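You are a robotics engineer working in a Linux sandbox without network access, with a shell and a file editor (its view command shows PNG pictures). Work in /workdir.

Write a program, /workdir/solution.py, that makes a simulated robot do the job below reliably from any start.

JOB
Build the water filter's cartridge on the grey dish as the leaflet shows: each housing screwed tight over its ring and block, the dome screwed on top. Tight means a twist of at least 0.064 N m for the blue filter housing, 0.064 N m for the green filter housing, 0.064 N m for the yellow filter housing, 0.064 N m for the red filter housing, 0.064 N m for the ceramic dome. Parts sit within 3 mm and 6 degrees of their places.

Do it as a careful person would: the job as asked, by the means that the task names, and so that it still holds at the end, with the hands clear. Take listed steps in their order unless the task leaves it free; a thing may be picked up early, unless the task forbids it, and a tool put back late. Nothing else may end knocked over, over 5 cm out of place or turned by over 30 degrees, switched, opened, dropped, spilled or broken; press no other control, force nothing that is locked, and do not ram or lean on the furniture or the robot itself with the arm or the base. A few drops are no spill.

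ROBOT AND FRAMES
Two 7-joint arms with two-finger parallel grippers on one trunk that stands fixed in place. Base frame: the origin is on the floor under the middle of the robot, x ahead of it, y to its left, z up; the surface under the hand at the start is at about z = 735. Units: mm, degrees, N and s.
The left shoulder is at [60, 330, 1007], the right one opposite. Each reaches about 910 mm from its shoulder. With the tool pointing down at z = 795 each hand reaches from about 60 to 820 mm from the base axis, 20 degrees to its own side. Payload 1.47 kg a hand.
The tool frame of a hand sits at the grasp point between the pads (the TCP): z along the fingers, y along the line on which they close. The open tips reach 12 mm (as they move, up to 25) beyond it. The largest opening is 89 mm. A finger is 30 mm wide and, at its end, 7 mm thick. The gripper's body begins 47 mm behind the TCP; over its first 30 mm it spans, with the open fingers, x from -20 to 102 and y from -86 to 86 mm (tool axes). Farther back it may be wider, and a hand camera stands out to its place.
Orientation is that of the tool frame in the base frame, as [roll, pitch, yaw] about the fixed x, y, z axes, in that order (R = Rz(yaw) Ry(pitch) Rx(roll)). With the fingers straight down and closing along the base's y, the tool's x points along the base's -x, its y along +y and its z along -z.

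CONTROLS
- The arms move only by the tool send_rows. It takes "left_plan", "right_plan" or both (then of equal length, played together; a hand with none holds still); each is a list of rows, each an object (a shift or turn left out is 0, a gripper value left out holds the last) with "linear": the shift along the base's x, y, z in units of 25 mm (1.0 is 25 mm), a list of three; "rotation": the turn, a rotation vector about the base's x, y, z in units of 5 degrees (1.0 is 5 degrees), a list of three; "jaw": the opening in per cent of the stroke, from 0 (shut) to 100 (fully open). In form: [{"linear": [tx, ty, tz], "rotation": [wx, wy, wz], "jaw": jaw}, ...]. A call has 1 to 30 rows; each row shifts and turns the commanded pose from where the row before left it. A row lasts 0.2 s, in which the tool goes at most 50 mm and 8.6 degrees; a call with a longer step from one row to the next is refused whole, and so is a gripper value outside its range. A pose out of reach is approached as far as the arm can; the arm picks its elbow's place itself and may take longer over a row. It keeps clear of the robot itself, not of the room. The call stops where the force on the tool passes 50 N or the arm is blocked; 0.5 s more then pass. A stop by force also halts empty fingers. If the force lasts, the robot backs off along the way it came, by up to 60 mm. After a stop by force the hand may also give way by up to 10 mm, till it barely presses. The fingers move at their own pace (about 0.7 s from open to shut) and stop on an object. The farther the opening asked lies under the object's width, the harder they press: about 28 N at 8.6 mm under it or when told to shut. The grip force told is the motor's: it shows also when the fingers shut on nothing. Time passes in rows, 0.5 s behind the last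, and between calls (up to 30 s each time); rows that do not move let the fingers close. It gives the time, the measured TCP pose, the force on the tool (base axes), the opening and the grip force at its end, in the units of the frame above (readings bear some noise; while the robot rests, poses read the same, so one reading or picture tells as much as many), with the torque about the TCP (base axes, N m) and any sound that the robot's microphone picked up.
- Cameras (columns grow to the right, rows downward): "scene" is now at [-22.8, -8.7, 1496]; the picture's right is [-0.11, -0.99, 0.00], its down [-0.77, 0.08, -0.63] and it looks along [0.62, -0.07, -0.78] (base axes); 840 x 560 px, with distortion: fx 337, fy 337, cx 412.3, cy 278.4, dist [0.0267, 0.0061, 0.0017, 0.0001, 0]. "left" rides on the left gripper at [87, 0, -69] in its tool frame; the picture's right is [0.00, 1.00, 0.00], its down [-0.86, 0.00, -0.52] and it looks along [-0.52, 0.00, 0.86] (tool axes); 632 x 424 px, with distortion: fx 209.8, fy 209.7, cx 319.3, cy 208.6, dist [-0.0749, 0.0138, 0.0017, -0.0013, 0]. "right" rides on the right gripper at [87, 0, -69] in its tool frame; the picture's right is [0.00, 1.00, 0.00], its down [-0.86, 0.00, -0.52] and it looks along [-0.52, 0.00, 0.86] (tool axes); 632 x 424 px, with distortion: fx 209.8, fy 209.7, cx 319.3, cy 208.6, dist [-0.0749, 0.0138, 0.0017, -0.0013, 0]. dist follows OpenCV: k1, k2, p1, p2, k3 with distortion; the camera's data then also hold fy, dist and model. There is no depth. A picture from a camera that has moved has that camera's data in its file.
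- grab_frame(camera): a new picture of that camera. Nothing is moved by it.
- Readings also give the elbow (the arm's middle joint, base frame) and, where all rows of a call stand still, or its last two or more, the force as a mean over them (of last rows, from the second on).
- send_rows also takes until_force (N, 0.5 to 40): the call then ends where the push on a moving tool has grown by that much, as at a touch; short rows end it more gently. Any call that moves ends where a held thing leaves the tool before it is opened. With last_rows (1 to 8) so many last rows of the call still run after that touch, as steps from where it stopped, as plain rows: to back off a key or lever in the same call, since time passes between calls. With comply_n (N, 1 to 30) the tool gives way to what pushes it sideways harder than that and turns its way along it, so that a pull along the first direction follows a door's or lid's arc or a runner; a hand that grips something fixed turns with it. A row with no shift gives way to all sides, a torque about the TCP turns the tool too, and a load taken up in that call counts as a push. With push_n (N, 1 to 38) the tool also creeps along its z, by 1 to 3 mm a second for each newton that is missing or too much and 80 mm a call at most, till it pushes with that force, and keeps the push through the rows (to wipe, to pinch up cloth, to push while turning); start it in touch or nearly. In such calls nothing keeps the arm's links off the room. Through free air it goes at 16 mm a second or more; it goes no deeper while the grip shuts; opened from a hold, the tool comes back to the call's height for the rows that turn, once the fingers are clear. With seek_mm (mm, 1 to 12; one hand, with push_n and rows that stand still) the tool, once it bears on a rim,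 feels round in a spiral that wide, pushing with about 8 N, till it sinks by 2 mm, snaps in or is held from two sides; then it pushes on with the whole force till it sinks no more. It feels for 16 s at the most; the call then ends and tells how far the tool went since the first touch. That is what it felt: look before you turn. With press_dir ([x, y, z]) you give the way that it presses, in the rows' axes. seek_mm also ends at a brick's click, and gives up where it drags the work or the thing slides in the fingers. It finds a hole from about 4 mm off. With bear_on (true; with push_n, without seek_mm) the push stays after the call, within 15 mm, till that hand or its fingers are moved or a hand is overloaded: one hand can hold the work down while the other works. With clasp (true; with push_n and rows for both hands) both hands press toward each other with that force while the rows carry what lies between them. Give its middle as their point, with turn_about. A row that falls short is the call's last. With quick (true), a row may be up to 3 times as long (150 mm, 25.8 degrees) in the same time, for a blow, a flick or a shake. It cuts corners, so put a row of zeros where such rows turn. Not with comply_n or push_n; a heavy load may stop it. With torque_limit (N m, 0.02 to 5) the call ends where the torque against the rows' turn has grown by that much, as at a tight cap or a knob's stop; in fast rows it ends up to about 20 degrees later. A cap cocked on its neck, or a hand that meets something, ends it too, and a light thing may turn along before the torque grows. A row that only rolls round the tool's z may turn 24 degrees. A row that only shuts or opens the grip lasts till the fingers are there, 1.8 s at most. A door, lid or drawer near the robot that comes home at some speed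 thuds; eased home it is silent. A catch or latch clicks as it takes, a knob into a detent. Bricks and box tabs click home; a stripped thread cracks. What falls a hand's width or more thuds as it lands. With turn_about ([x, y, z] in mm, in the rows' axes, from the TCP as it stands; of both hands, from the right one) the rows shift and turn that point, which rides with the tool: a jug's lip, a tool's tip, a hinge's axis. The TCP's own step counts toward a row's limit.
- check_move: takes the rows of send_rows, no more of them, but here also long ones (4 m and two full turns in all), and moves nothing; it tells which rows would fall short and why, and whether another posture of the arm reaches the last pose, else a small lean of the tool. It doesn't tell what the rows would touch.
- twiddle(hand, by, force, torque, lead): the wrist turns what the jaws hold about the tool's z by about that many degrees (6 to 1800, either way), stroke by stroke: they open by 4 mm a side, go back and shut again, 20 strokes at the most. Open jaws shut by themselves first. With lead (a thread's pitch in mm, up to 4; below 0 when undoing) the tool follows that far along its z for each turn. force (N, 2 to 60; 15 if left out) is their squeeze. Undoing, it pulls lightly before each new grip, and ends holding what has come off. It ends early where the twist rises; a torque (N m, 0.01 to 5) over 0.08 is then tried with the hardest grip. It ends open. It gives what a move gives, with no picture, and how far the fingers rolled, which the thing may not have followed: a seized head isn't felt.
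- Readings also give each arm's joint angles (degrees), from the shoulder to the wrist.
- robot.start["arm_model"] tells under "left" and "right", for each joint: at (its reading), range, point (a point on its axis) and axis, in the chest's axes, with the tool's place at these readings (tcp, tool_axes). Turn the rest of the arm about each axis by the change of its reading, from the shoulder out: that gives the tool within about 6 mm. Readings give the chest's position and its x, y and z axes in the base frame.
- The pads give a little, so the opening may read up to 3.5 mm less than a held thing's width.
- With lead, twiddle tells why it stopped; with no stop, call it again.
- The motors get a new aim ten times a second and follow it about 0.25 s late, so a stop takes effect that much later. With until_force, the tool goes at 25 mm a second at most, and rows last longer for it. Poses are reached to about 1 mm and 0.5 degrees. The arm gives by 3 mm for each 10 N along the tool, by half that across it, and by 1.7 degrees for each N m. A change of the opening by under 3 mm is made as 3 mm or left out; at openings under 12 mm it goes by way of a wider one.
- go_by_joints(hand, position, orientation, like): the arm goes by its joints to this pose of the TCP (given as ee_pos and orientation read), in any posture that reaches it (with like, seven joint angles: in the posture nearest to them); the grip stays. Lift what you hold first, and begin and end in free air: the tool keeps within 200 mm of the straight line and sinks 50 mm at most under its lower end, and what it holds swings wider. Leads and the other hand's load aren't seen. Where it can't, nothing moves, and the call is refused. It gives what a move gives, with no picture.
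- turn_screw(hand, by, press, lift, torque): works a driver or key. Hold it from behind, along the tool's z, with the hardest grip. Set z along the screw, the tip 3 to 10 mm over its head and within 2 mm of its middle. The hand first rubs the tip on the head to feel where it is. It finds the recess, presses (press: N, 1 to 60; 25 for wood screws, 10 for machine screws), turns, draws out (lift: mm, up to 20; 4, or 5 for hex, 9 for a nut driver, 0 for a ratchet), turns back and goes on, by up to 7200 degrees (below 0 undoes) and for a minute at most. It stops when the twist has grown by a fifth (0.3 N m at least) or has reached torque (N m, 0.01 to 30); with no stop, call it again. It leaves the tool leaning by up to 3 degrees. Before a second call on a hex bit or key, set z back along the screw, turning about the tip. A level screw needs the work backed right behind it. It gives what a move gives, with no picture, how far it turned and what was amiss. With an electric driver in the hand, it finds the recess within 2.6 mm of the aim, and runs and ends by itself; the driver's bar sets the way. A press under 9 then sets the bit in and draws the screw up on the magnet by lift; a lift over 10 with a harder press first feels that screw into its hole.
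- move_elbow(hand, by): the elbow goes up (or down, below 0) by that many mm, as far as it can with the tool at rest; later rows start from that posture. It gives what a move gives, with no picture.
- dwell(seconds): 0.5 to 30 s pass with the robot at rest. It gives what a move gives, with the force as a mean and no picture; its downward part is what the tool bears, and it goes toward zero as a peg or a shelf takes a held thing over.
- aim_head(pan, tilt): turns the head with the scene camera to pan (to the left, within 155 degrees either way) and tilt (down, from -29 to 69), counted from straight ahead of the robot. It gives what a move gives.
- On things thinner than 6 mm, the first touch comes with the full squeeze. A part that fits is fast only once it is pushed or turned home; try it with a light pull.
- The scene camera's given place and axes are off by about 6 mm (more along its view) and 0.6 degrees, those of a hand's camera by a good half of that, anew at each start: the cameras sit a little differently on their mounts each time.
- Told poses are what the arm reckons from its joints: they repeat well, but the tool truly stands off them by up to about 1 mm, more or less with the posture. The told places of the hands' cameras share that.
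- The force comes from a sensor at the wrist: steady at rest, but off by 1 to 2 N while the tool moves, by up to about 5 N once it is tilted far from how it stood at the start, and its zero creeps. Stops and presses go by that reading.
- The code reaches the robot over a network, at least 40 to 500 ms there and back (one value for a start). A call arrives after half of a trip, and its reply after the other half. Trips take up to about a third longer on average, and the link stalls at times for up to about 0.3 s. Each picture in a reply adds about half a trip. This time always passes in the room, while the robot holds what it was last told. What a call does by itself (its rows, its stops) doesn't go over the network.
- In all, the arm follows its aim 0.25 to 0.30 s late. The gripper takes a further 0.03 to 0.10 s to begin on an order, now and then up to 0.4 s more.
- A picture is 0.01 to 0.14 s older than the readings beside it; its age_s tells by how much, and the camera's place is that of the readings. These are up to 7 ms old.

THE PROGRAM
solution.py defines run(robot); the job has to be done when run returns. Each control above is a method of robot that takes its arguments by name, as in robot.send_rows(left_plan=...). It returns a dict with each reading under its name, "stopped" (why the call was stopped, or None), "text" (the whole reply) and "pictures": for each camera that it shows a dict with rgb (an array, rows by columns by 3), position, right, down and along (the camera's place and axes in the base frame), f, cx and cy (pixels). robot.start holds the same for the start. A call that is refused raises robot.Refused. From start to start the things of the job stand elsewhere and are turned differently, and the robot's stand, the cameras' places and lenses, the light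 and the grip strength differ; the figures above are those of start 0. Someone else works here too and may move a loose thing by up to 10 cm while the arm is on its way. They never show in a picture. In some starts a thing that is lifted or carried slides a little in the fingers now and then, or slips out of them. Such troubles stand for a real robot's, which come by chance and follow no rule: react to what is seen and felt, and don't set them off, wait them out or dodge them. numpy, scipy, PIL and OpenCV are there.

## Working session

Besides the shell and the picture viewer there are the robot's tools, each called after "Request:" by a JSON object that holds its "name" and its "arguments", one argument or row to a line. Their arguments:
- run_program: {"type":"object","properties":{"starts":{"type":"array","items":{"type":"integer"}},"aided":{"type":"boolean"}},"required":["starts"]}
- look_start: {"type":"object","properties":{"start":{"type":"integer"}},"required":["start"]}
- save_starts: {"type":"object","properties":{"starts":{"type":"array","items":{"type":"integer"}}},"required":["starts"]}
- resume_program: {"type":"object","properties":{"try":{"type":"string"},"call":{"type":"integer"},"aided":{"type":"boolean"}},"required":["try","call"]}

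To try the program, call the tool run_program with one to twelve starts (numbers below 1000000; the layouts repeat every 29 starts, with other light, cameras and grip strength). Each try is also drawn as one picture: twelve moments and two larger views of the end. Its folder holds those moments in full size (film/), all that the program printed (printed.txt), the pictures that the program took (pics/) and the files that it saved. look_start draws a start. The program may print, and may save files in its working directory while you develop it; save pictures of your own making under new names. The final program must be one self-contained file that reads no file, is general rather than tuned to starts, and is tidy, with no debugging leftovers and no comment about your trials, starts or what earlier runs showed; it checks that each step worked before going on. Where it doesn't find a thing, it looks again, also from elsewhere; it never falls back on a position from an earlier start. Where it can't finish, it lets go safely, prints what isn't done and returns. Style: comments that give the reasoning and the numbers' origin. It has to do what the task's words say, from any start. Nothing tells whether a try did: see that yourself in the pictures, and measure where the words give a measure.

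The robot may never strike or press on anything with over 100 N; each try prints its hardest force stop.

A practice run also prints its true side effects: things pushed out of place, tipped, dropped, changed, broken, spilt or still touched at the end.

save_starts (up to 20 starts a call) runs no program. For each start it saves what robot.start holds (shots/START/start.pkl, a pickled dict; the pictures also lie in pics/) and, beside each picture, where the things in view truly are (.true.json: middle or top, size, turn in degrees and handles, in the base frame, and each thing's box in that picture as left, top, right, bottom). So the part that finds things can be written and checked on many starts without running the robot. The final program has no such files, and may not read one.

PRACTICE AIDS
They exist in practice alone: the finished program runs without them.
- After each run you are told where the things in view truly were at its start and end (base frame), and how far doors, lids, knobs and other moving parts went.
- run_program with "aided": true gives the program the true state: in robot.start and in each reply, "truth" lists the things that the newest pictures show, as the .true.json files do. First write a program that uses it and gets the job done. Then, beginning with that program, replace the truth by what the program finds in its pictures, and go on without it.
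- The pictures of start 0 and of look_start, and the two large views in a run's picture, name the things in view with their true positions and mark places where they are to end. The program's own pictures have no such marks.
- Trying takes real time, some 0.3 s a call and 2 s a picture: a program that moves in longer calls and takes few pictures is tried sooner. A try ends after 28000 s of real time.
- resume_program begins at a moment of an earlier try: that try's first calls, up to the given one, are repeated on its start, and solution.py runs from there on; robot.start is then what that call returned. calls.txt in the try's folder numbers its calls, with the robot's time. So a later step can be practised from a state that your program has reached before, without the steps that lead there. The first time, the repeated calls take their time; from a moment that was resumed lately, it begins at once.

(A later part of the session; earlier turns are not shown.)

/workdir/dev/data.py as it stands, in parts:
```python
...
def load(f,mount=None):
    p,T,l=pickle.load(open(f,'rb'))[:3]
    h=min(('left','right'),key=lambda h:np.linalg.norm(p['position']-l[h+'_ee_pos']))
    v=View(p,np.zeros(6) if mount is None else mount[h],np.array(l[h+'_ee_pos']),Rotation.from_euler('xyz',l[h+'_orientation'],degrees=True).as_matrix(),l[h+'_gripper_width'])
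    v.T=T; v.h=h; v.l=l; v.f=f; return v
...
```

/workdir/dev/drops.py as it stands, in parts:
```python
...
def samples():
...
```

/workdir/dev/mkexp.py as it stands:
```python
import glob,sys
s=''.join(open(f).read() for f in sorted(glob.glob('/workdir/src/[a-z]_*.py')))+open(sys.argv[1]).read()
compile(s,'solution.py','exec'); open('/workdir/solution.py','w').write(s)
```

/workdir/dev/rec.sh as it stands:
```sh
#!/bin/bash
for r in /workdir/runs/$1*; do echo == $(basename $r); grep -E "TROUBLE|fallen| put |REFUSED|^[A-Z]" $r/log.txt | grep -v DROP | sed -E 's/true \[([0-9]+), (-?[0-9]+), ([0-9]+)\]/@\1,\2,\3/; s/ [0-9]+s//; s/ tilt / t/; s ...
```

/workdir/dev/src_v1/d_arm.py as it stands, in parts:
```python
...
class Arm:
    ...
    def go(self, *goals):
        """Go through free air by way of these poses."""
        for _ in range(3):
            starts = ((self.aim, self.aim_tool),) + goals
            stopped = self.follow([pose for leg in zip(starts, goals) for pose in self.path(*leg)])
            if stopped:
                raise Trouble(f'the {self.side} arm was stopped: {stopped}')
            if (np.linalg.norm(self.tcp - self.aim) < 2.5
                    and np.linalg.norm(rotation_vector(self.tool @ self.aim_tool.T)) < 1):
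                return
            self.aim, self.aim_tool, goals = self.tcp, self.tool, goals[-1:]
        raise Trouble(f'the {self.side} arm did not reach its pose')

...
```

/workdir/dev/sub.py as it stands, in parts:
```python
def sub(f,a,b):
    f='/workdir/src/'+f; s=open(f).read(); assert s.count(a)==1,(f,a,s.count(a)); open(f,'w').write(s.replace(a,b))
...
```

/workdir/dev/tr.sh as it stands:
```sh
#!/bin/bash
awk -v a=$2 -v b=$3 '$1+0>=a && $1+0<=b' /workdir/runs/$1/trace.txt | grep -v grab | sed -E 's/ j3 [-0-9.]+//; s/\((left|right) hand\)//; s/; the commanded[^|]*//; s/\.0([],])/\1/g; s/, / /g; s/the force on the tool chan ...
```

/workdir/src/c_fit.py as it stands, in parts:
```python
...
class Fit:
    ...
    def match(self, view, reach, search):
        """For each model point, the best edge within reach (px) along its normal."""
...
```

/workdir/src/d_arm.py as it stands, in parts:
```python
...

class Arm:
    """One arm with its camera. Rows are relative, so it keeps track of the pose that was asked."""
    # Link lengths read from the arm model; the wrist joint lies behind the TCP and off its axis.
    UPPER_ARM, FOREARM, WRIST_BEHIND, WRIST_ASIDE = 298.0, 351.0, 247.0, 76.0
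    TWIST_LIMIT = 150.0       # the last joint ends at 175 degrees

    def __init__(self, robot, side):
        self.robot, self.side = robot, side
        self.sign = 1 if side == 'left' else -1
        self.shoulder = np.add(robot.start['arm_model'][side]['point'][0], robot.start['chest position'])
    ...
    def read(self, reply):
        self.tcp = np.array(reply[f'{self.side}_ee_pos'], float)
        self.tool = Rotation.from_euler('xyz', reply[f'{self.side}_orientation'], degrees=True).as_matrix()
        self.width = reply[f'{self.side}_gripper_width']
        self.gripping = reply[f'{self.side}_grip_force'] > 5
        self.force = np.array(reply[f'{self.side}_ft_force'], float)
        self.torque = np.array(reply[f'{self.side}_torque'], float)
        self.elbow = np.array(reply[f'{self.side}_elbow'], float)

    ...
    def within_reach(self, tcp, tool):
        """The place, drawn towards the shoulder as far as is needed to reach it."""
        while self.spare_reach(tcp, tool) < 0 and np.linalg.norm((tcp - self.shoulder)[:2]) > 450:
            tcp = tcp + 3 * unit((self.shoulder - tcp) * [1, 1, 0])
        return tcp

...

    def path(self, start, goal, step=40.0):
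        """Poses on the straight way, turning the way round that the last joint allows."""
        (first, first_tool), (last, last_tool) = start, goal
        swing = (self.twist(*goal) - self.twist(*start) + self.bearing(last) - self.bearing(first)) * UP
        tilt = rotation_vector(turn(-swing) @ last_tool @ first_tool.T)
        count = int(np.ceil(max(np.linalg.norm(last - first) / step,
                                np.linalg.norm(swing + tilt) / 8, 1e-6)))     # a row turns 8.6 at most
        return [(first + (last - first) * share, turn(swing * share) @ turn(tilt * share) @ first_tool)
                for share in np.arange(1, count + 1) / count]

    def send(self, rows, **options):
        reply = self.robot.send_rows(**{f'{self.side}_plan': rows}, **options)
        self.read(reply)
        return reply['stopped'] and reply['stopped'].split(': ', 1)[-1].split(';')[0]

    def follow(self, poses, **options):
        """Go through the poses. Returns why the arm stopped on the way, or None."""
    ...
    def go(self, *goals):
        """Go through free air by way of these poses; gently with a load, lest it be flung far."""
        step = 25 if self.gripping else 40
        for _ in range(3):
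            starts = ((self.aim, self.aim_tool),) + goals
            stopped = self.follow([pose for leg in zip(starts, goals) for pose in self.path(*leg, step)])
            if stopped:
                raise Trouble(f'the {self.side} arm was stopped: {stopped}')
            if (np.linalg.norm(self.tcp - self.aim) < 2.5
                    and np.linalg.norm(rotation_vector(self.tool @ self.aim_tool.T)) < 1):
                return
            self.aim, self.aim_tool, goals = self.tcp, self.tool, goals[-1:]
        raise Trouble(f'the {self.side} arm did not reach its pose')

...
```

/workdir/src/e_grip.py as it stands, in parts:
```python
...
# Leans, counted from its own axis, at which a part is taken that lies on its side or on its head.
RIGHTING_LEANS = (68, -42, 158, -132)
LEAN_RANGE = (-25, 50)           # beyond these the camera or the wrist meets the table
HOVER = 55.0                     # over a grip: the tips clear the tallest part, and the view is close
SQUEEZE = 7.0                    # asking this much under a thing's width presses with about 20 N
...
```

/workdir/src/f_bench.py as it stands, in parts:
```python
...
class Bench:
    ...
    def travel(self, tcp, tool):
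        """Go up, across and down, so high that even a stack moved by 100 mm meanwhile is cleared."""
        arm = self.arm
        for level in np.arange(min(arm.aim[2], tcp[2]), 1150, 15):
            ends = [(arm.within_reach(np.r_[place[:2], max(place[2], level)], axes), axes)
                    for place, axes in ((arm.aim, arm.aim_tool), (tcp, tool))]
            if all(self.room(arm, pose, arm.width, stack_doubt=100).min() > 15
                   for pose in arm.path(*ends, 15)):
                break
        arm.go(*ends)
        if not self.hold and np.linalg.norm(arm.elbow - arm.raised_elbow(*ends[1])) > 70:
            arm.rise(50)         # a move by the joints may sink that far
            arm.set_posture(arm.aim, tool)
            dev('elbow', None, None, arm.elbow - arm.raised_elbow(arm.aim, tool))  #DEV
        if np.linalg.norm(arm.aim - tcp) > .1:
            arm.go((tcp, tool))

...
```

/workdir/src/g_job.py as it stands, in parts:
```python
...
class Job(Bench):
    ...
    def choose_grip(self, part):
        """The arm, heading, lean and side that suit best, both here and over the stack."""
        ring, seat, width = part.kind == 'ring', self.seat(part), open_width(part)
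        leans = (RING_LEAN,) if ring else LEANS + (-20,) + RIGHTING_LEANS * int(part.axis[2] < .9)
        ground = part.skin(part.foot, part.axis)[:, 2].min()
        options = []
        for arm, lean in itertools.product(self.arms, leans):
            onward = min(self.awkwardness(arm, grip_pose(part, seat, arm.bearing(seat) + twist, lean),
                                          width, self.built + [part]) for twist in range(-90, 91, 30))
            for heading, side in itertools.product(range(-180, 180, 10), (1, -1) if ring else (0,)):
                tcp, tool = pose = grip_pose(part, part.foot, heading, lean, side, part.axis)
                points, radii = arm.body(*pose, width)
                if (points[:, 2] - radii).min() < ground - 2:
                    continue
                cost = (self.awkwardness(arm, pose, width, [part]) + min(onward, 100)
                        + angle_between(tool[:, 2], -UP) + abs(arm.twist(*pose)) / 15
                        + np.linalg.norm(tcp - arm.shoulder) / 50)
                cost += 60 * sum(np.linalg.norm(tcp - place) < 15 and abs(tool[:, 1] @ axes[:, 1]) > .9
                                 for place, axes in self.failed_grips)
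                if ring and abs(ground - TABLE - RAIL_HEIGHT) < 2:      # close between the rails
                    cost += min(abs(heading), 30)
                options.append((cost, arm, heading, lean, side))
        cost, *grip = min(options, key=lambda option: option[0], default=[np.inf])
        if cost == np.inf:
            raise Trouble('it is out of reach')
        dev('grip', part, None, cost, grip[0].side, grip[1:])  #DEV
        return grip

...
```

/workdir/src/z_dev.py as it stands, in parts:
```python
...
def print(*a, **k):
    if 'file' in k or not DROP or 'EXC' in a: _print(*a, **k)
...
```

```bash
cd /workdir && ls runs | tail -20; grep -nE "green housing" runs/032_start12/log.txt | cut -c1-170 | tail -50
```

```text
023_start4
024_start5
025_start13
025_start5
026_start5
027_start5
028_start14
028_start21
028_start25
028_start9
029_start1007
030_start11
030_start16
030_start2
030_start7
031_start10
031_start20
031_start6
032_start12
032_start8
17:56 109s seen green housing true [539, 218, 735] tilt 0 err [0.7 -0.7 0.0] 0.64
101:401 768s grip green housing true [539, 218, 735] tilt 0 11.20 left [-10, 0, 0]
102:407 780s close green housing true [539, 218, 735] tilt 0 err [0.04 -0.27 0.00] 0.54 0.62
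103:412 790s TROUBLE green housing true [530, 153, 724] tilt 140 the left arm was stopped: DROP
104:428 811s fallen green housing true [530, 153, 724] tilt 140 0.47 [538.6 217.7 735.0] [0.30 0.13 -0.37] 139.78
105:428 811s grip green housing true [530, 153, 724] tilt 140 130.16 right [120, -132, 0]
106:439 851s TROUBLE green housing true [491, 173, 819] tilt 122 the right arm did not reach its pose
107:446 867s put green housing true [434, 232, 735] tilt 180 err [56.0 -3.3 32.6] [-0.8 0.6 -0.3]
109:463 896s fallen green housing true [434, 232, 735] tilt 180 0.52 [480.1 200.0 735.0] [0.4 -0.5 -0.9] 180.00
110:463 896s grip green housing true [434, 232, 735] tilt 180 131.44 left [-170, 158, 0]
111:474 934s put green housing true [466, 151, 735] tilt 180 err [-53.2 1.2 33.9] [-0.3 -0.9 -0.3]
113:490 960s fallen green housing true [466, 151, 735] tilt 180 0.50 [480.8 202.1 735.0] [0.0 0.4 -0.6] 180.00
114:490 960s grip green housing true [466, 151, 735] tilt 180 134.86 left [170, 158, 0]
115:501 999s put green housing true [466, 153, 735] tilt 180 err [-48.5 1.4 33.9] [-0.3 -0.9 -0.3]
116:514 1019s fallen green housing true [466, 153, 735] tilt 180 0.52 [478.8 199.8 735.0] [0.3 -0.4 -0.8] 180.00
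117:514 1019s grip green housing true [466, 153, 735] tilt 180 134.30 left [170, 158, 0]
118:525 1057s put green housing true [465, 150, 735] tilt 180 err [-51.4 0.4 34.0] [-0.3 -0.9 -0.3]
119:538 1077s fallen green housing true [465, 150, 735] tilt 180 0.53 [479.8 199.2 735.0] [-0.0 -0.1 -0.9] 180.00
120:538 1077s grip green housing true [465, 150, 735] tilt 180 134.97 left [160, 158, 0]
122:551 1118s put green housing true [458, 151, 735] tilt 180 err [-52.3 -7.0 34.0] [-0.3 -0.9 -0.3]
123:564 1138s fallen green housing true [458, 151, 735] tilt 180 0.52 [479.9 199.0 735.0] [0.7 0.5 -1.0] 180.00
124:564 1138s grip green housing true [458, 151, 735] tilt 180 134.87 left [160, 158, 0]
125:575 1176s put green housing true [468, 145, 735] tilt 180 err [-54.5 4.9 34.4] [-0.3 -0.9 -0.3]
126:588 1196s fallen green housing true [468, 145, 735] tilt 180 0.53 [479.1 198.6 735.0] [0.5 0.3 -1.1] 180.00
127:588 1196s grip green housing true [468, 145, 735] tilt 180 135.09 left [160, 158, 0]
129:601 1239s put green housing true [450, 142, 735] tilt 180 err [-64.7 -11.6 33.6] [-0.3 -0.9 -0.3]
130:614 1259s fallen green housing true [450, 142, 735] tilt 180 0.53 [479.8 200.5 735.0] [0.5 -0.1 -0.9] 179.34
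131:614 1259s grip green housing true [450, 142, 735] tilt 180 135.86 left [-160, 158, 0]
132:625 1298s put green housing true [453, 146, 735] tilt 180 err [-60.5 -9.2 33.3] [-0.3 -0.9 -0.3]
134:641 1322s fallen green housing true [453, 146, 735] tilt 180 0.54 [479.4 201.2 735.0] [0.5 0.6 -0.8] 180.00
135:641 1322s grip green housing true [453, 146, 735] tilt 180 134.88 left [-110, 158, 0]
136:652 1362s put green housing true [469, 151, 735] tilt 180 err [-49.9 3.4 33.6] [-0.3 -0.9 -0.3]
```

View /workdir/start0/pics/000_scene.png

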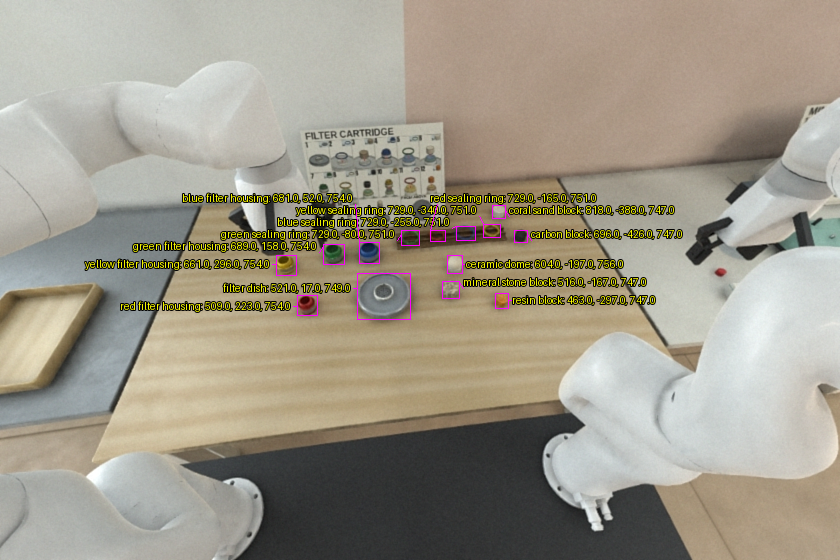

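```bash
cd /workdir && cat dev/drops.py; cat dev/d1.py; ls dev; dev/rec.sh 032_start8 | head -50
```

```text
exec(open('/workdir/dev/data.py').read())
import re,os
def samples():
    if os.path.exists('/workdir/dev/drops_idx.pkl'): return pickle.load(open('/workdir/dev/drops_idx.pkl','rb'))
    out=[]
    for d in sorted(glob.glob('/workdir/runs/03[01]_*')):
        L=open(d+'/log.txt').read().splitlines(); M={}
        for l in L:
            if ' cal ' in l: M[load(f'{d}/p{int(l.split()[0]):04d}.pkl').h]=np.array(l[l.rindex('[')+1:-1].split(),float)
        names=[[n for n in BY if n.startswith(l[:11])][0] for l in L if ' fall ' in l]
        fs=sorted(glob.glob(d+'/p0*.pkl')); sc=[i for i,f in enumerate(fs) if pickle.load(open(f,'rb'))[0]['rgb'].shape[1]==840]
        for n,i in zip(names,sc):
            t=load(fs[i+1]).T[n]
            if t['centre'][2]>730: out.append((d,n,fs[i+2:i+6],M))
    pickle.dump(out,open('/workdir/dev/drops_idx.pkl','wb')); return out
def views_of(s):
    d,n,fs,M=s; V=[load(f,M) for f in fs]; T=V[-1].T
    known=[BY[k].skin(np.r_[t['centre'][:2],t['centre'][2]-BY[k].height/2],UP) for k,t in T.items() if k in BY and k not in (n,'filter dish') and 'ring' not in k]
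    return V,[v.without(*known) for v in V],T[n]
exec(open('/workdir/dev/drops.py').read())
S=samples(); sel=[int(a) for a in sys.argv[1:]] or range(len(S)); ims=[]; np.set_printoptions(precision=0)
for i in sel:
    s=S[i]; V,W,t=views_of(s); part=BY[s[1]]; t0=time.time()
    sc,f=find_fallen(W,part,near(np.array(t['centre'])+[20,-30,0],130))
    e=f.foot+f.axis*part.height/2-t['centre']; tilt=angle_between(f.axis,UP); dt=tilt-t['tilt'] if part.threaded else min(tilt,180-tilt)-min(t['tilt'],180-t['tilt'])
    bad=np.linalg.norm(e)>3.5 or abs(dt)>7
    print('%.2f'%sc,*(['BAD',i,s[1],t['tilt'],e,int(dt)] if bad else []),end=' ')
    if bad or len(sel)<8: ims+=[overlay(V[k],f,half=70,size=250,text=str(i)) for k in (1,3)]
print('%.1fs'%(time.time()-t0))
if ims: sheet(ims[:30],6)
base.py
build.py
col.py
crops.py
d1.py
d2.py
data.py
drops.py
drops_idx.pkl
fits.py
geo.py
k1.py
lg.sh
m2.py
mkexp.py
mont.py
mounts.pkl
rec.sh
s1.py
s2.py
s3.py
s4.py
s5.py
s6.py
s7.py
s8.py
slides.py
solution_v2.py
src_v1
st.py
sub.py
t1.py
tr.sh
x1.py
x2.py
x3.py
x4.py
x5.py
== 032_start8
83 blue ring @729,-304,749 t0 0.68 [-0.5 -0.2 1.7] 0.45
148 mineral block @644,-331,735 t0 0.36 [-0.04 0.48 -0.36] 1.55
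199 blue housing @432,-2,735 t0 0.49 [-0.7 -0.2 -0.4] 0.00
291 green ring @686,-148,735 t10 0.65 [0.12 -0.07 0.37] 13.42
358 coral block @580,-432,735 t0 0.57 [-0.33 0.05 0.39] 0.00
405 green housing @486,-51,735 t0 0.44 [0.11 0.17 0.27] 1.12
472 !! yellow ring @728,-376,749 t0 the right arm was stopped: the held thing left the tool
491 yellow ring @728,-376,749 t0 0.70 [-0.5 0.7 1.8] 0.00
513 yellow ring @725,-370,749 t0 0.71 [-0.8 0.4 1.8] 0.25
576 !! carbon block @665,-270,735 t180 it is not on the stack
595 carbon block @665,-270,735 t180 0.07 [-192.0 66.2 11.3] 40.42
650 carbon block @665,-270,735 t180 0.71 [-0.08 0.08 -0.08] 1.23
708 yellow housing @560,58,735 t0 0.49 [0.47 0.42 -0.38] 0.97
794 !! red ring @506,-253,730 t136 it is not on the stack
815 red ring @506,-253,730 t136 0.74 [-0.8 0.1 -0.5] 42.77
881 resin block @662,62,735 t0 0.59 [-0.3 0.4 -0.6] 1.03
941 red housing @621,223,735 t0 0.41 [0.3 -0.2 -1.0] 0.59
1029 ceramic dome @627,-52,735 t0 0.50 [-0.8 -0.1 0.6] 0.00
```

```bash
cd /workdir && cat dev/data.py; cat > /tmp/q.py <<'E'
exec(open('/workdir/dev/drops.py').read())
import collections
D=collections.defaultdict(list)
for s in samples():
    t=load(s[2][-1],s[3]).T[s[1]]
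    D[BY[s[1]].kind].append(int(t['tilt']))
for k,v in D.items(): print(k,sorted(v))
E
python3 /tmp/q.py; grep -l "left the tool" runs/*/trace.txt runs/*/printed.txt 2>/dev/null; grep -h "left the tool" runs/*/log.txt runs/*/printed.txt | cut -c1-150; cat dev/slides.py
```

```text
import pickle,glob,sys,numpy as np,cv2,time
exec(''.join(open(f).read() for f in sorted(glob.glob('/workdir/src/[a-y]_*.py'))))
np.set_printoptions(precision=2,suppress=True,floatmode='fixed',sign=' ',linewidth=200)
def load(f,mount=None):
    p,T,l=pickle.load(open(f,'rb'))[:3]
    h=min(('left','right'),key=lambda h:np.linalg.norm(p['position']-l[h+'_ee_pos']))
    v=View(p,np.zeros(6) if mount is None else mount[h],np.array(l[h+'_ee_pos']),Rotation.from_euler('xyz',l[h+'_orientation'],degrees=True).as_matrix(),l[h+'_gripper_width'])
    v.T=T; v.h=h; v.l=l; v.f=f; return v
def tfoot(v,n): t=v.T[n]; return np.array([*t['centre'][:2],t['foot_top_z'][0]],float)
RUNS=sorted(glob.glob('/workdir/runs/015_*'))
PARTS=[make_dish()]+leaflet_steps(); BY={p.name:p for p in PARTS}
def overlay(v,f,half=None,size=400,text=''):
    eye=(v.frame(f.state[5:])[1]-f.state[:3])@f.frame(f.state); P,_=visible_edges(f.part,eye); u=f.pixels(v,P,f.state)
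    c=(u.max(0)+u.min(0))/2; half=half or (u.max(0)-u.min(0)).max()/2+10; S=size/2/half
    A=np.array([[S,0,size/2-S*c[0]],[0,S,size/2-S*c[1]]]); im=cv2.warpAffine(v.shot['rgb'],A,(size,size),flags=cv2.INTER_CUBIC)
    fr=sample(v.free,u[None])[0]>.99
    for q,k in zip(u@A[:,:2].T+A[:,2],fr): cv2.circle(im,tuple(np.round(q).astype(int)),1,(255,255,0) if k else (255,0,255),-1)
    im=np.ascontiguousarray(im[::-1,::-1]); cv2.putText(im,text,(3,size-5),0,.45,(255,255,255),1); return im
def sheet(ims,C=4):
    ims=list(ims); ims+=[ims[0]*0]*(-len(ims)%C)
    cv2.imwrite('/workdir/pics/m1.png',np.vstack([np.hstack(ims[i:i+C]) for i in range(0,len(ims),C)])[...,::-1])
ring [0, 0, 0, 0, 0, 0, 0, 6, 8, 11, 18, 18, 20, 20, 20, 20, 23, 25, 45, 180]
block [0, 0, 0, 0, 0, 0, 0, 0, 5, 29, 29, 32, 49, 90, 90, 90, 180, 180, 180]
housing [0, 0, 0, 0, 12, 16, 17, 29, 90, 118, 152, 162, 173, 179, 180, 180, 180, 180, 180]
dome [98, 98]
runs/019_start1/trace.txt
runs/025_start13/trace.txt
runs/025_start5/trace.txt
runs/032_start8/trace.txt
runs/025_start13/printed.txt
runs/025_start5/printed.txt
runs/029_start1007/printed.txt
97 203s TROUBLE mineral block true [575, -3, 735] tilt 0 the right arm was stopped: stopped in row 4 (right hand): the held thing left the tool; the c
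240 481s TROUBLE coral block true [511, -77, 735] tilt 0 the right arm was stopped: stopped in row 3 (right hand): the held thing left the tool; the c
373 727s TROUBLE carbon block true [587, -144, 735] tilt 0 the right arm was stopped: stopped in row 3 (right hand): the held thing left the tool; the
494 960s TROUBLE resin block true [384, -68, 735] tilt 0 the right arm was stopped: stopped in row 3 (right hand): the held thing left the tool; the c
100 178s TROUBLE mineral block true [565, -256, 735] tilt 0 the right arm was stopped: stopped in row 4 (right hand): the held thing left the tool; th
230 385s TROUBLE coral block true [512, 1, 735] tilt 0 the left arm was stopped: stopped in row 3 (left hand): the held thing left the tool; the comma
356 592s TROUBLE carbon block true [766, -405, 735] tilt 0 the right arm was stopped: stopped in row 3 (right hand): the held thing left the tool; the
484 800s TROUBLE resin block true [377, -183, 735] tilt 0 the right arm was stopped: stopped in row 3 (right hand): the held thing left the tool; the 
472 829s TROUBLE yellow ring true [728, -376, 749] tilt 0 the right arm was stopped: the held thing left the tool
mineral stone block: the right arm was stopped: stopped in row 4 (right hand): the held thing left the tool; the commanded pose is now the measured on
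coral sand block: the right arm was stopped: stopped in row 3 (right hand): the held thing left the tool; the commanded pose is now the measured one
carbon block: the right arm was stopped: stopped in row 3 (right hand): the held thing left the tool; the commanded pose is now the measured one
resin block: the right arm was stopped: stopped in row 3 (right hand): the held thing left the tool; the commanded pose is now the measured one
mineral stone block: the right arm was stopped: stopped in row 4 (right hand): the held thing left the tool; the commanded pose is now the measured on
coral sand block: the left arm was stopped: stopped in row 3 (left hand): the held thing left the tool; the commanded pose is now the measured one
carbon block: the right arm was stopped: stopped in row 3 (right hand): the held thing left the tool; the commanded pose is now the measured one
resin block: the right arm was stopped: stopped in row 3 (right hand): the held thing left the tool; the commanded pose is now the measured one
yellow sealing ring: the right arm was stopped: stopped in row 7 (right hand): the held thing left the tool; the commanded pose is now the measured on
import glob,re,sys,numpy as np
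for f in sorted(sum((glob.glob(f'/workdir/runs/{a}*/trace.txt') for a in sys.argv[1:]),[])):
    last={}
    for l in open(f):
        m=re.search(r' w ([\d.]+) ([-\d.]+) j3',l)
        if not m or l[0]==' ': continue
        if 'left the tool' in l: print(f[14:28],'OUT',l[:58],l[l.find('|'):].strip()[:70]); last={}; continue
        if float(m[2])<8 or 'stopped' in l: last={}; continue
        for n,c,t,h in re.findall(r'\| (.*?) \[(.*?)\] tilt ([\d.]+) inhand \[(.*?)\]',l):
            v=np.r_[np.array(h.split(),float),float(t)]
            if np.linalg.norm(v[:3])>50: continue
            if n in last and (np.abs(v-last[n])>[1.9,1.9,1.9,2.5]).any(): print(f[14:28],l[:16],n,last[n],v,m[1])
            last[n]=v
```

```bash
cd /workdir && dev/tr.sh 032_start12 428 447 230; python3 - <<'E'
import pickle
s=pickle.load(open('/workdir/shots/0/start.pkl','rb'))
print(s['arm_model']['right']['range'])
E
```

```text
429 12 l 827.9 [329.1 520.8 999.5] [179.6 -0.1 35] F [0.6 0.2 0.2] T -0.03 w 88.9 0.2 
430 1 r 830.1 [330.9 -521.1 1000.2] [180 -0.1 -35.1] F [-0.6 -1.1 -0.8] T 0.0 w 67.6 0.2 
431 22 r 835.5 [532.5 155.7 854.8] [-177 -8 127.5] F [-0.7 -1.2 -1.1] T -0.03 w 67.6 0.1 
432 1 r 836.7 [533.2 155.2 840.2] [-177 -8 127.5] F [-0.6 -1.2 -1.2] T -0.03 w 67.6 0.2 
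433 11 r 839.7 [530.3 152.8 785.4] [-177 -8 127.5] F [-0.3 -1 -0.7] T -0.02 w 67.6 0.0 
434 1 r 841.5 [530.2 152.9 785.6] [-177.1 -8 127.5] F [-0.7 -1 -0.6] T -0.02 w 54.9 27.4 
435 3 r 843.0 [530.5 153 840.3] [-177 -8 127.5] F [-0.5 -1.3 -1.3] T -0.03 w 54.9 27.5  | green filter h [529 153 818] tilt 140 inhand [-2.2 -0.0 22.2]
436 1 r 844.0 [530.2 155.7 839.1] [-177 -8 127.5] F [-0.7 -1.1 -1.1] T -0.03 w 54.9 27.5  | green filter h [529 155 816] tilt 140 inhand [-3.0 -0.2 22.9]
437 24 r 848.8 [501.5 178.2 881.4] [-178.6 8.8 45.2] F [-0.7 -1.3 -2.1] T -0.02 w 54.9 27.5  | green filter h [496 174 859] tilt 123 inhand [-3.3 -0.4 23.2]
438 11 r 849.9 [499.7 177.7 882.6] [-178.6 9.3 41] F [-0.8 -1.1 -0.9] T -0.01 w 54.9 27.3  | green filter h [494 174 861] tilt 122 inhand [-3.2 -0.4 22.4]
439 11 r 850.9 [497 177.2 882.4] [-178.7 10 37.5] F [-0.5 -1.2 -1.1] T -0.02 w 54.9 27.3  | green filter h [491 173 861] tilt 122 inhand [-3.5 0.2 22.3]
440 3 r 852.4 [496.8 177.5 882.3] [-178.7 10 37.6] F [-0.5 -1.2 -1.1] T -0.02 w 54.9 27.7 
441 11 r 855.4 [485.1 178.6 872.6] [-178.9 14.7 14.8] F [-0.7 -1.3 -1.2] T -0.04 w 54.9 27.8  | green filter h [477 177 851] tilt 117 inhand [-2.5 -0.1 23]
442 7 r 857.8 [476.4 202.9 852.6] [179.7 25 -38.6] F [-1 -1.2 -1.4] T -0.1 w 54.9 27.4  | green filter h [467 211 833] tilt 107 inhand [-3.0 -0.6 23]
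443 1 r 858.9 [476.3 204 839.2] [179.8 25 -38.5] F [-1 -1.2 -1.2] T -0.11 w 54.9 27.6  | green filter h [467 211 820] tilt 107 inhand [-2.4 0.2 22.3]
444 20 r 864.1 [476 203.3 782.2] [179.7 25 -38.5] F [-0.8 -1.3 -0.7] T -0.08 w 54.9 27.2 stopped in row 20 : touch| green filter h [467 211 763] tilt 107 inhand [-2.6 -0.5 22.4]
445 1 r 865.4 [476 203.3 782.1] [179.7 25 -38.5] F [-0.7 -1.2 -1] T -0.09 w 66.8 0.1  | green filter h [433 232 755] tilt 178 inhand [-35.2 4.1 46.4]
446 2 r 866.7 [475.9 203.5 837.3] [179.7 24.9 -38.5] F [-0.6 -1.2 -1.3] T -0.09 w 66.8 0.1  | green filter h [434 232 754] tilt 180 inhand [-10.8 3.3 96.9]
447 20 r 872.3 [329.4 -520.2 1000.4] [180 -0.2 -35.1] F [-0.6 -1.2 -0.8] T 0.0 w 66.8 0.1 
[[-175.0, 175.0], [-116.0, 118.0], [-175.0, 175.0], [-3.0, 181.0], [-175.0, 175.0], [-95.0, 178.0], [-175.0, 175.0]]
```

```bash
cd /workdir && ls runs/032_start12 | grep -v pkl; grep -E "^ *(436|437|438|439|441)[ :.]" runs/032_start12/calls.txt | cut -c1-600
```

```text
calls.txt
film
film.png
log.txt
pics
printed.txt
solution.py
trace.txt
436 844.0 s send_rows
437 848.8 s send_rows
438 849.9 s send_rows
439 850.9 s send_rows
441 855.4 s send_rows
```

```bash
cd /workdir && cat > dev/x6.py <<'E'
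def run(robot):
    print(robot.start['text'][:1500])
    print({k:v for k,v in robot.start.items() if k.startswith('right') or k=='stopped'})
    r=robot.check_move(right_plan=[{'rotation':[0,0,-1.5]}]*10)
    print(r['text'][:800])
    r=robot.send_rows(right_plan=[{'rotation':[0,0,-1.5]}]*10)
    print(r['text'][:1500])
E
python3 dev/mkexp.py dev/x6.py
```

```text
(no output)
```

Request:
{"name": "resume_program", "arguments": {
  "try": "runs/032_start12",
  "call": 437
}}

```text
start 12: the program ran to its end; ended at 852 s after 2 calls; force stops 0; side effects: fc housing1 is still touched; picture: runs/033_start12/film.png
truly, at the start (base frame, mm): filter dish middle [584.0, 80.0, 749.0], turned -90.0 degrees; blue sealing ring middle [725.0, -180.0, 751.0], turned -90.0 degrees; mineral stone block middle [447.0, 199.0, 747.0], turned -155.0 degrees; green sealing ring middle [725.0, -5.0, 751.0], turned -90.0 degrees; coral sand block middle [582.0, -342.0, 747.0], turned 155.0 degrees; yellow sealing ring middle [726.0, -265.0, 751.0], turned -90.0 degrees; carbon block middle [556.0, -184.0, 747.0], turned 85.0 degrees; red sealing ring middle [725.0, -90.0, 751.0], turned -90.0 degrees; resin block middle [584.0, -74.0, 747.0], turned 162.0 degrees; blue filter housing middle [516.0, 334.0, 754.0], turned 154.0 degrees; green filter housing middle [539.0, 218.0, 754.0], turned -160.0 degrees; yellow filter housing middle [673.0, 379.0, 754.0], turned -77.0 degrees; red filter housing middle [665.0, 245.0, 754.0], turned 74.0 degrees; ceramic dome middle [435.0, 80.0, 756.0], turned -54.0 degrees; wooden drainer middle [725.0, -135.0, 742.0], turned -90.0 degrees; leaflet middle [877.0, 25.0, 868.0], turned -90.0 degrees
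truly, at the end (base frame, mm): filter dish middle [584.0, 81.0, 749.0], turned -90.0 degrees; blue sealing ring middle [584.0, 81.0, 753.0], turned -57.0 degrees; mineral stone block middle [585.0, 81.0, 763.0], turned -173.0 degrees; green sealing ring middle [584.0, 81.0, 785.0], turned -152.0 degrees; coral sand block middle [584.0, 80.0, 795.0], turned -168.0 degrees; yellow sealing ring middle [726.0, -264.0, 751.0], turned -90.0 degrees; carbon block middle [556.0, -184.0, 747.0], turned 85.0 degrees; red sealing ring middle [725.0, -89.0, 751.0], turned -90.0 degrees; resin block middle [584.0, -74.0, 747.0], turned 162.0 degrees; blue filter housing middle [584.0, 81.0, 775.0], turned 124.0 degrees; green filter housing middle [497.0, 182.0, 861.0], turned 16.0 degrees; yellow filter housing middle [673.0, 379.0, 754.0], turned -77.0 degrees; red filter housing middle [665.0, 245.0, 754.0], turned 74.0 degrees; ceramic dome middle [472.0, 8.0, 756.0], turned -52.0 degrees; leaflet middle [877.0, 25.0, 868.0], turned -90.0 degrees; wooden drainer middle [725.0, -134.0, 742.0], turned -90.0 degrees
time_s: 848.8
left_ee_pos: [329.7, 520.7, 999.3]
left_orientation: [179.8, 0.0, 35.1]
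left_ft_force: [0.7, -0.1, 0.4]
left_torque: [0.01, 0.11, -0.02]
left_gripper_width: 88.9
left_grip_force: 0.1
left_joint angles: [-21.2, -29.3, -11.9, 138.4, -5.9, 70.5, 5.4]
left_elbow: [-36.0, 303.9, 1288.1]
right_ee_pos: [501.4, 178.1, 881.4]
right_orientation: [-178.6, 8.8, 45.2]
right_ft_force: [-0.7, -1.3, -2.1]
right_torque: [0.15, -0.07, -0.02]
right_gripper_width: 54.9
right_grip_force: 27.9
right_joint angles: [48.4, 70.0, -0.8, 19.7, 2.7, 99.0, 3.2]
right_elbow: [255.0, -111.0, 1058.1]
right hand out of reach, approached as far as the arm can: row 14 (row 14: the arm is stretched; short by 4.0 mm and 8.0 degrees)
right joints allow a turn about the tool's z of: [170.0, -180.0]
chest position: [0.1, -0.0, 1007.1]
chest axes: [[1.0, 0.0, -0.0001], [0.0, 1.0, 0.0], [0.0001, 0.0, 1.0]]
head pan, tilt: [0.2, 52.5]
{'stopped': None, 'right_ee_pos': [501.4, 178.1, 881.4], 'right_orientation': [-178.6, 8.8, 45.2], 'right_ft_force': [-0.7, -1.3, -2.1], 'right_torque': [0.15, -0.07, -0.02], 'right_gripper_width': 54.9, 'right_grip_force': 27.9, 'right_joint angles': [48.4, 70.0, -0.8, 19.7, 2.7, 99.0, 3.2], 'right_elbow': [255.0, -111.0, 1058.1], 'right hand out of reach, approached as far as the arm can': 'row 14 (row 14: the arm is stretched; short by 4.0 mm and 8.0 degrees)', "right joints allow a turn about the tool's z of": [170.0, -180.0]}
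every row is in reach
time_s: 852.0
left_ee_pos: [329.7, 520.8, 999.3]
left_orientation: [179.8, 0.0, 35.1]
left_ft_force: [0.6, -0.1, 0.3]
left_torque: [0.01, 0.09, -0.02]
left_gripper_width: 88.9
left_grip_force: 0.1
left_joint angles: [-21.2, -29.3, -12.0, 138.4, -5.9, 70.5, 5.4]
left_elbow: [-36.0, 303.9, 1288.1]
right_ee_pos: [502.1, 178.6, 883.0]
right_orientation: [-178.3, 8.8, -29.9]
right_ft_force: [-0.7, -1.2, -1.3]
right_torque: [0.18, -0.08, -0.03]
right_gripper_width: 54.9
right_grip_force: 27.2
right_joint angles: [50.7, 47.3, -8.1, 62.1, 15.6, 72.1, 70.2]
right_elbow: [224.0, -141.0, 1167.9]
right joints allow a turn about the tool's z of: [110.0, -260.0]
chest position: [0.0, -0.0, 1007.1]
chest axes: [[1.0, 0.0, 0.0], [0.0, 1.0, 0.0], [0.0, 0.0, 1.0]]
head pan, tilt: [0.2, 52.5]
```

```bash
cd /workdir && cp -r src dev/src_v2 && cat dev/sub.py; grep -hoE "\| (leaflet|wooden drainer|filter dish) \[[^]]*\]" runs/*/trace.txt | cut -c1-16 | sort | uniq -c | sort -rn | head; grep -E "\| (leaflet|wooden drainer)" runs/*/trace.txt | cut -c1-60,200-330 | head
```

```text
def sub(f,a,b):
    f='/workdir/src/'+f; s=open(f).read(); assert s.count(a)==1,(f,a,s.count(a)); open(f,'w').write(s.replace(a,b))
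def between(f,a,b,new):
    f='/workdir/src/'+f; s=open(f).read(); i=s.index(a); j=s.index(b,i) if b else len(s); open(f,'w').write(s[:i]+new+s[j:])
     13 | filter dish [5
      7 | filter dish [4
      6 | filter dish [3
      2 | wooden drainer
      1 | filter dish [6
runs/025_start13/trace.txt:466 send 1 r 915.0 [715.8, -212.0.4 21.5] | wooden drainer [730.0, -262.0, 742.0] tilt 0 inhand [-50.1 36.8 10.1]
runs/025_start5/trace.txt:453 send 1 r 759.0 [678.1, -95.3, 21.9] | wooden drainer [697.0, -145.0, 742.0] tilt 0 inhand [-53.4 34.8 8.5]
```

```bash
cd /workdir && cat > /tmp/mv.py <<'E'
import glob,re,numpy as np
for f in sorted(glob.glob('/workdir/runs/0*/log.txt')):
    seen={}; dish=None
    for l in open(f):
        m=re.match(r'(\d+) \d+s (\w+) (\w+ \w+) true \[(.*?)\]',l)
        if not m: continue
        p=np.array(m[4].split(','),float); n=m[3]
        if m[2] in('seen','cal') and n not in seen: seen[n]=p
        if m[2] in('close','stack') and n in seen:
            if np.linalg.norm((p-seen[n])[:2])>15: print(f[14:28],m[1],n,seen[n],p)
            if m[2]=='close': del seen[n]
            else: seen[n]=p
E
python3 /tmp/mv.py
```

```text
018_start4/log 171 green housing [539. 162. 735.] [456. 194. 735.]
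019_start0/log 96 blue housing [681.  52. 735.] [642.  87. 735.]
019_start3/log 151 coral block [ 483. -267.  735.] [ 507. -336.  735.]
031_start10/lo 370 red ring [ 729. -165.  749.] [ 762. -186.  732.]
031_start10/lo 386 resin block [ 611. -216.  735.] [ 625. -233.  735.]
031_start20/lo 199 coral block [ 643. -162.  735.] [604. -88. 735.]
```

```bash
cd /workdir && cat > /tmp/e1.py <<'E'
exec(open('/workdir/dev/sub.py').read())
sub('e_grip.py','''RIGHTING_LEANS = (68, -42, 158, -132)
LEAN_RANGE = (-25, 50)           # beyond these the camera or the wrist meets the table
''','''# The first two leave it 18 degrees from upright at the end of the hand's range, the others lying.
RIGHTING_LEANS = (76, -50, 148, -122)
LEAN_RANGE = (-32, 58)           # beyond these the camera or the wrist comes near the table
''')
sub('g_job.py','''                if (points[:, 2] - radii).min() < ground - 2:
                    continue
''','''                if ((points[:, 2] - radii).min() < ground - 2
                        or not LEAN_RANGE[0] - 1 < lean_of(tool) < LEAN_RANGE[1] + 1):
                    continue
''')
sub('d_arm.py','''class Arm:
''','''def lean_of(tool):
    return np.degrees(np.arctan2(tool[2, 0], -tool[2, 2]))


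class Arm:
''')
sub('d_arm.py','''    def send(self, rows''','''    def route(self, start, goal, step):
        """The path, drawn in where a leaning hand that turns round would overstretch the arm."""
        return [(self.within_reach(tcp, tool), tool) for tcp, tool in self.path(start, goal, step)]

    def send(self, rows''')
sub('d_arm.py','''        step = 25 if self.gripping else 40
        for _ in range(3):
            starts = ((self.aim, self.aim_tool),) + goals
            stopped = self.follow([pose for leg in zip(starts, goals) for pose in self.path(*leg, step)])
''','''        for _ in range(3):
            legs = zip(((self.aim, self.aim_tool),) + goals, goals)
            stopped = self.follow([pose for leg in legs for pose in self.path(*leg, self.pace)])
''')
sub('d_arm.py','''        """Go through free air by way of these poses; gently with a load, lest it be flung far."""
''','''        """Go through free air by way of these poses."""
''')
sub('d_arm.py','''        self.gripping = reply[f'{self.side}_grip_force'] > 5
''','''        # In mm a row: a load is carried gently, lest it be flung far if it slips.
        self.pace = 25 if reply[f'{self.side}_grip_force'] > 5 else 40
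''')
sub('d_arm.py','def path(self, start, goal, step=40.0)','def path(self, start, goal, step)')
sub('f_bench.py','''                   for pose in arm.path(*ends, 15)):
                break
        arm.go(*ends)
''','''                   for pose in arm.route(*ends, 15)):
                break
        arm.go(ends[0], *arm.route(*ends, arm.pace))
''')
E
python3 /tmp/e1.py; grep -n "gripping\|\.path(" src/*.py
```

```text
src/d_arm.py:115:        return [(self.within_reach(tcp, tool), tool) for tcp, tool in self.path(start, goal, step)]
src/d_arm.py:140:            stopped = self.follow([pose for leg in legs for pose in self.path(*leg, self.pace)])
src/d_arm.py:164:        stopped = self.follow(self.path((start, tool), (tcp, tool), step), until_force=force)
src/e_grip.py:32:    """The tool's pose for gripping a part; heading and lean are counted in the part's own frame.
```

```bash
cd /workdir && python3 dev/slides.py 018 019 02 032 2>&1 | cut -c1-170 | head -40
```

```text
019_start1/tra OUT 138 go_b 0 r 276.5 [518.7, 96.1, 844.2] [-180.0, -32.8, 40 | green sealing  [539.0, 74.0, 792.0] tilt 18 inhand [-27.4 30.0 44.4]
019_start4/tra 445 go_b 0 r 795 ceramic dome [0.2 0.2 4.3 0. ] [-0.9  0.7  5.2  3. ] 41.9
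019_start5/tra 209 send 2 r 352 yellow sealing [-12.9  23.7  21.9   0. ] [-13.8  24.   21.6   5. ] 3.6
019_start5/tra 247 send 14 l 41 yellow filter  [-3.  -0.2  9.   0. ] [-4.   0.1 11.4  0. ] 50.1
025_start13/tr OUT 97 send 8 r 202.8 [523.3, -181.6, 810.5] [180.0, 0.1, 45.2 | blue sealing r [501.0, -265.0, 761.0] tilt 15 inhand [-74.8 42.9 49.
025_start13/tr OUT 240 send 6 r 480.9 [502.6, -202.4, 834.9] [-180.0, 0.0, 44 
025_start13/tr OUT 373 send 6 r 726.8 [524.0, -231.7, 872.7] [179.9, 0.1, 43. 
025_start13/tr 471 send 2 r 922 red sealing ri [-11.2  19.9  22.    6. ] [-11.9  20.9  22.2   3. ] 3.5
025_start13/tr OUT 494 send 7 r 959.7 [463.8, -208.8, 903.1] [180.0, -0.1, 49 
025_start5/tra OUT 100 send 13 r 178.3 [380.4, 66.6, 807.0] [-179.9, -0.1, 87 | blue sealing r [343.0, 132.0, 760.0] tilt 12 inhand [63.7 -40.0 47.2
025_start5/tra 198 send 10 l 34 green sealing  [-15.3  25.8  20.8   1. ] [-17.9  26.8  22.9   0. ] 3.2
025_start5/tra OUT 230 send 8 l 385.1 [386.4, 98.7, 835.4] [179.9, 0.1, -2.8] 
025_start5/tra OUT 356 send 19 r 591.6 [372.3, 96.2, 876.3] [179.8, -0.9, 95. 
025_start5/tra 397 send 16 l 65 yellow filter  [-2.3 -0.1 10.2  0. ] [-3.5 -0.7 12.2  0. ] 50.1
025_start5/tra OUT 484 send 12 r 800.1 [347.9, 98.3, 903.2] [179.7, -0.1, 94. 
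025_start5/tra 521 send 14 l 85 red filter hou [-1.9  0.3  8.3  0. ] [-2.3 -0.3 10.4  0. ] 44.9
028_start9/tra 435 send 2 r 702 red sealing ri [-12.1 -21.9  20.4   4. ] [-12.1 -21.   20.2   1. ] 4.0
032_start12/tr 167 send 7 r 338 mineral stone  [ 0.2  0.1 23.7  0. ] [-0.  -0.7 23.8  3. ] 44.7
032_start12/tr 322 send 8 r 635 green sealing  [-10.5  26.4  21.3 138. ] [-11.   26.   21.1 179. ] 3.1
032_start12/tr 437 send 24 r 84 green filter h [ -3.   -0.2  22.9 140. ] [ -3.3  -0.4  23.2 123. ] 54.9
032_start12/tr 441 send 11 r 85 green filter h [ -3.5   0.2  22.3 122. ] [-2.50e+00 -1.00e-01  2.30e+01  1.17e+02] 54.9
032_start12/tr 442 send 7 r 857 green filter h [-2.50e+00 -1.00e-01  2.30e+01  1.17e+02] [ -3.   -0.6  23.  107. ] 54.9
032_start12/tr 470 send 18 l 92 green filter h [  1.8  -0.4  22.5 180. ] [  1.6  -0.3  22.  108. ] 54.3
032_start12/tr 497 send 20 l 98 green filter h [  2.1  -0.2  23.1 180. ] [  2.3  -0.5  23.5 108. ] 54.3
032_start12/tr 521 send 20 l 10 green filter h [  2.    0.5  21.9 180. ] [  1.6  -0.5  21.8 108. ] 54.9
032_start12/tr 547 send 21 l 11 green filter h [  2.   -0.2  24.1 180. ] [  1.7   0.3  24.1 108. ] 54.9
032_start12/tr 571 send 21 l 11 green filter h [  2.7   0.2  22.4 180. ] [  2.2   0.3  21.8 108. ] 54.9
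032_start12/tr 597 send 21 l 12 green filter h [  1.7   0.5  23.2 180. ] [  1.2   0.2  23.3 108. ] 54.9
032_start12/tr 621 send 13 l 12 green filter h [2.00e+00 1.00e-01 2.26e+01 1.80e+02] [2.20e+00 1.00e-01 2.18e+01 1.07e+02] 54.9
032_start12/tr 648 send 13 l 13 green filter h [  2.   -0.7  23.3 180. ] [ 2.40e+00 -1.00e-01  2.37e+01  1.08e+02] 54.9
032_start8/tra 297 send 12 r 52 green sealing  [-15.4  25.6  23.2  11. ] [-15.5  26.   22.6   3. ] 2.7
032_start8/tra OUT 472 send 3 r 829.1 [727.3, -367.2, 831.9] [-179.8, -33.1,  | yellow sealing [728.0, -376.0, 751.0] tilt 0 inhand [-43.6 9.0 68.1]
032_start8/tra 822 send 12 r 14 red sealing ri [-12.  -20.6  22.2 137. ] [-12.2 -20.9  21.5 179. ] 3.3
```

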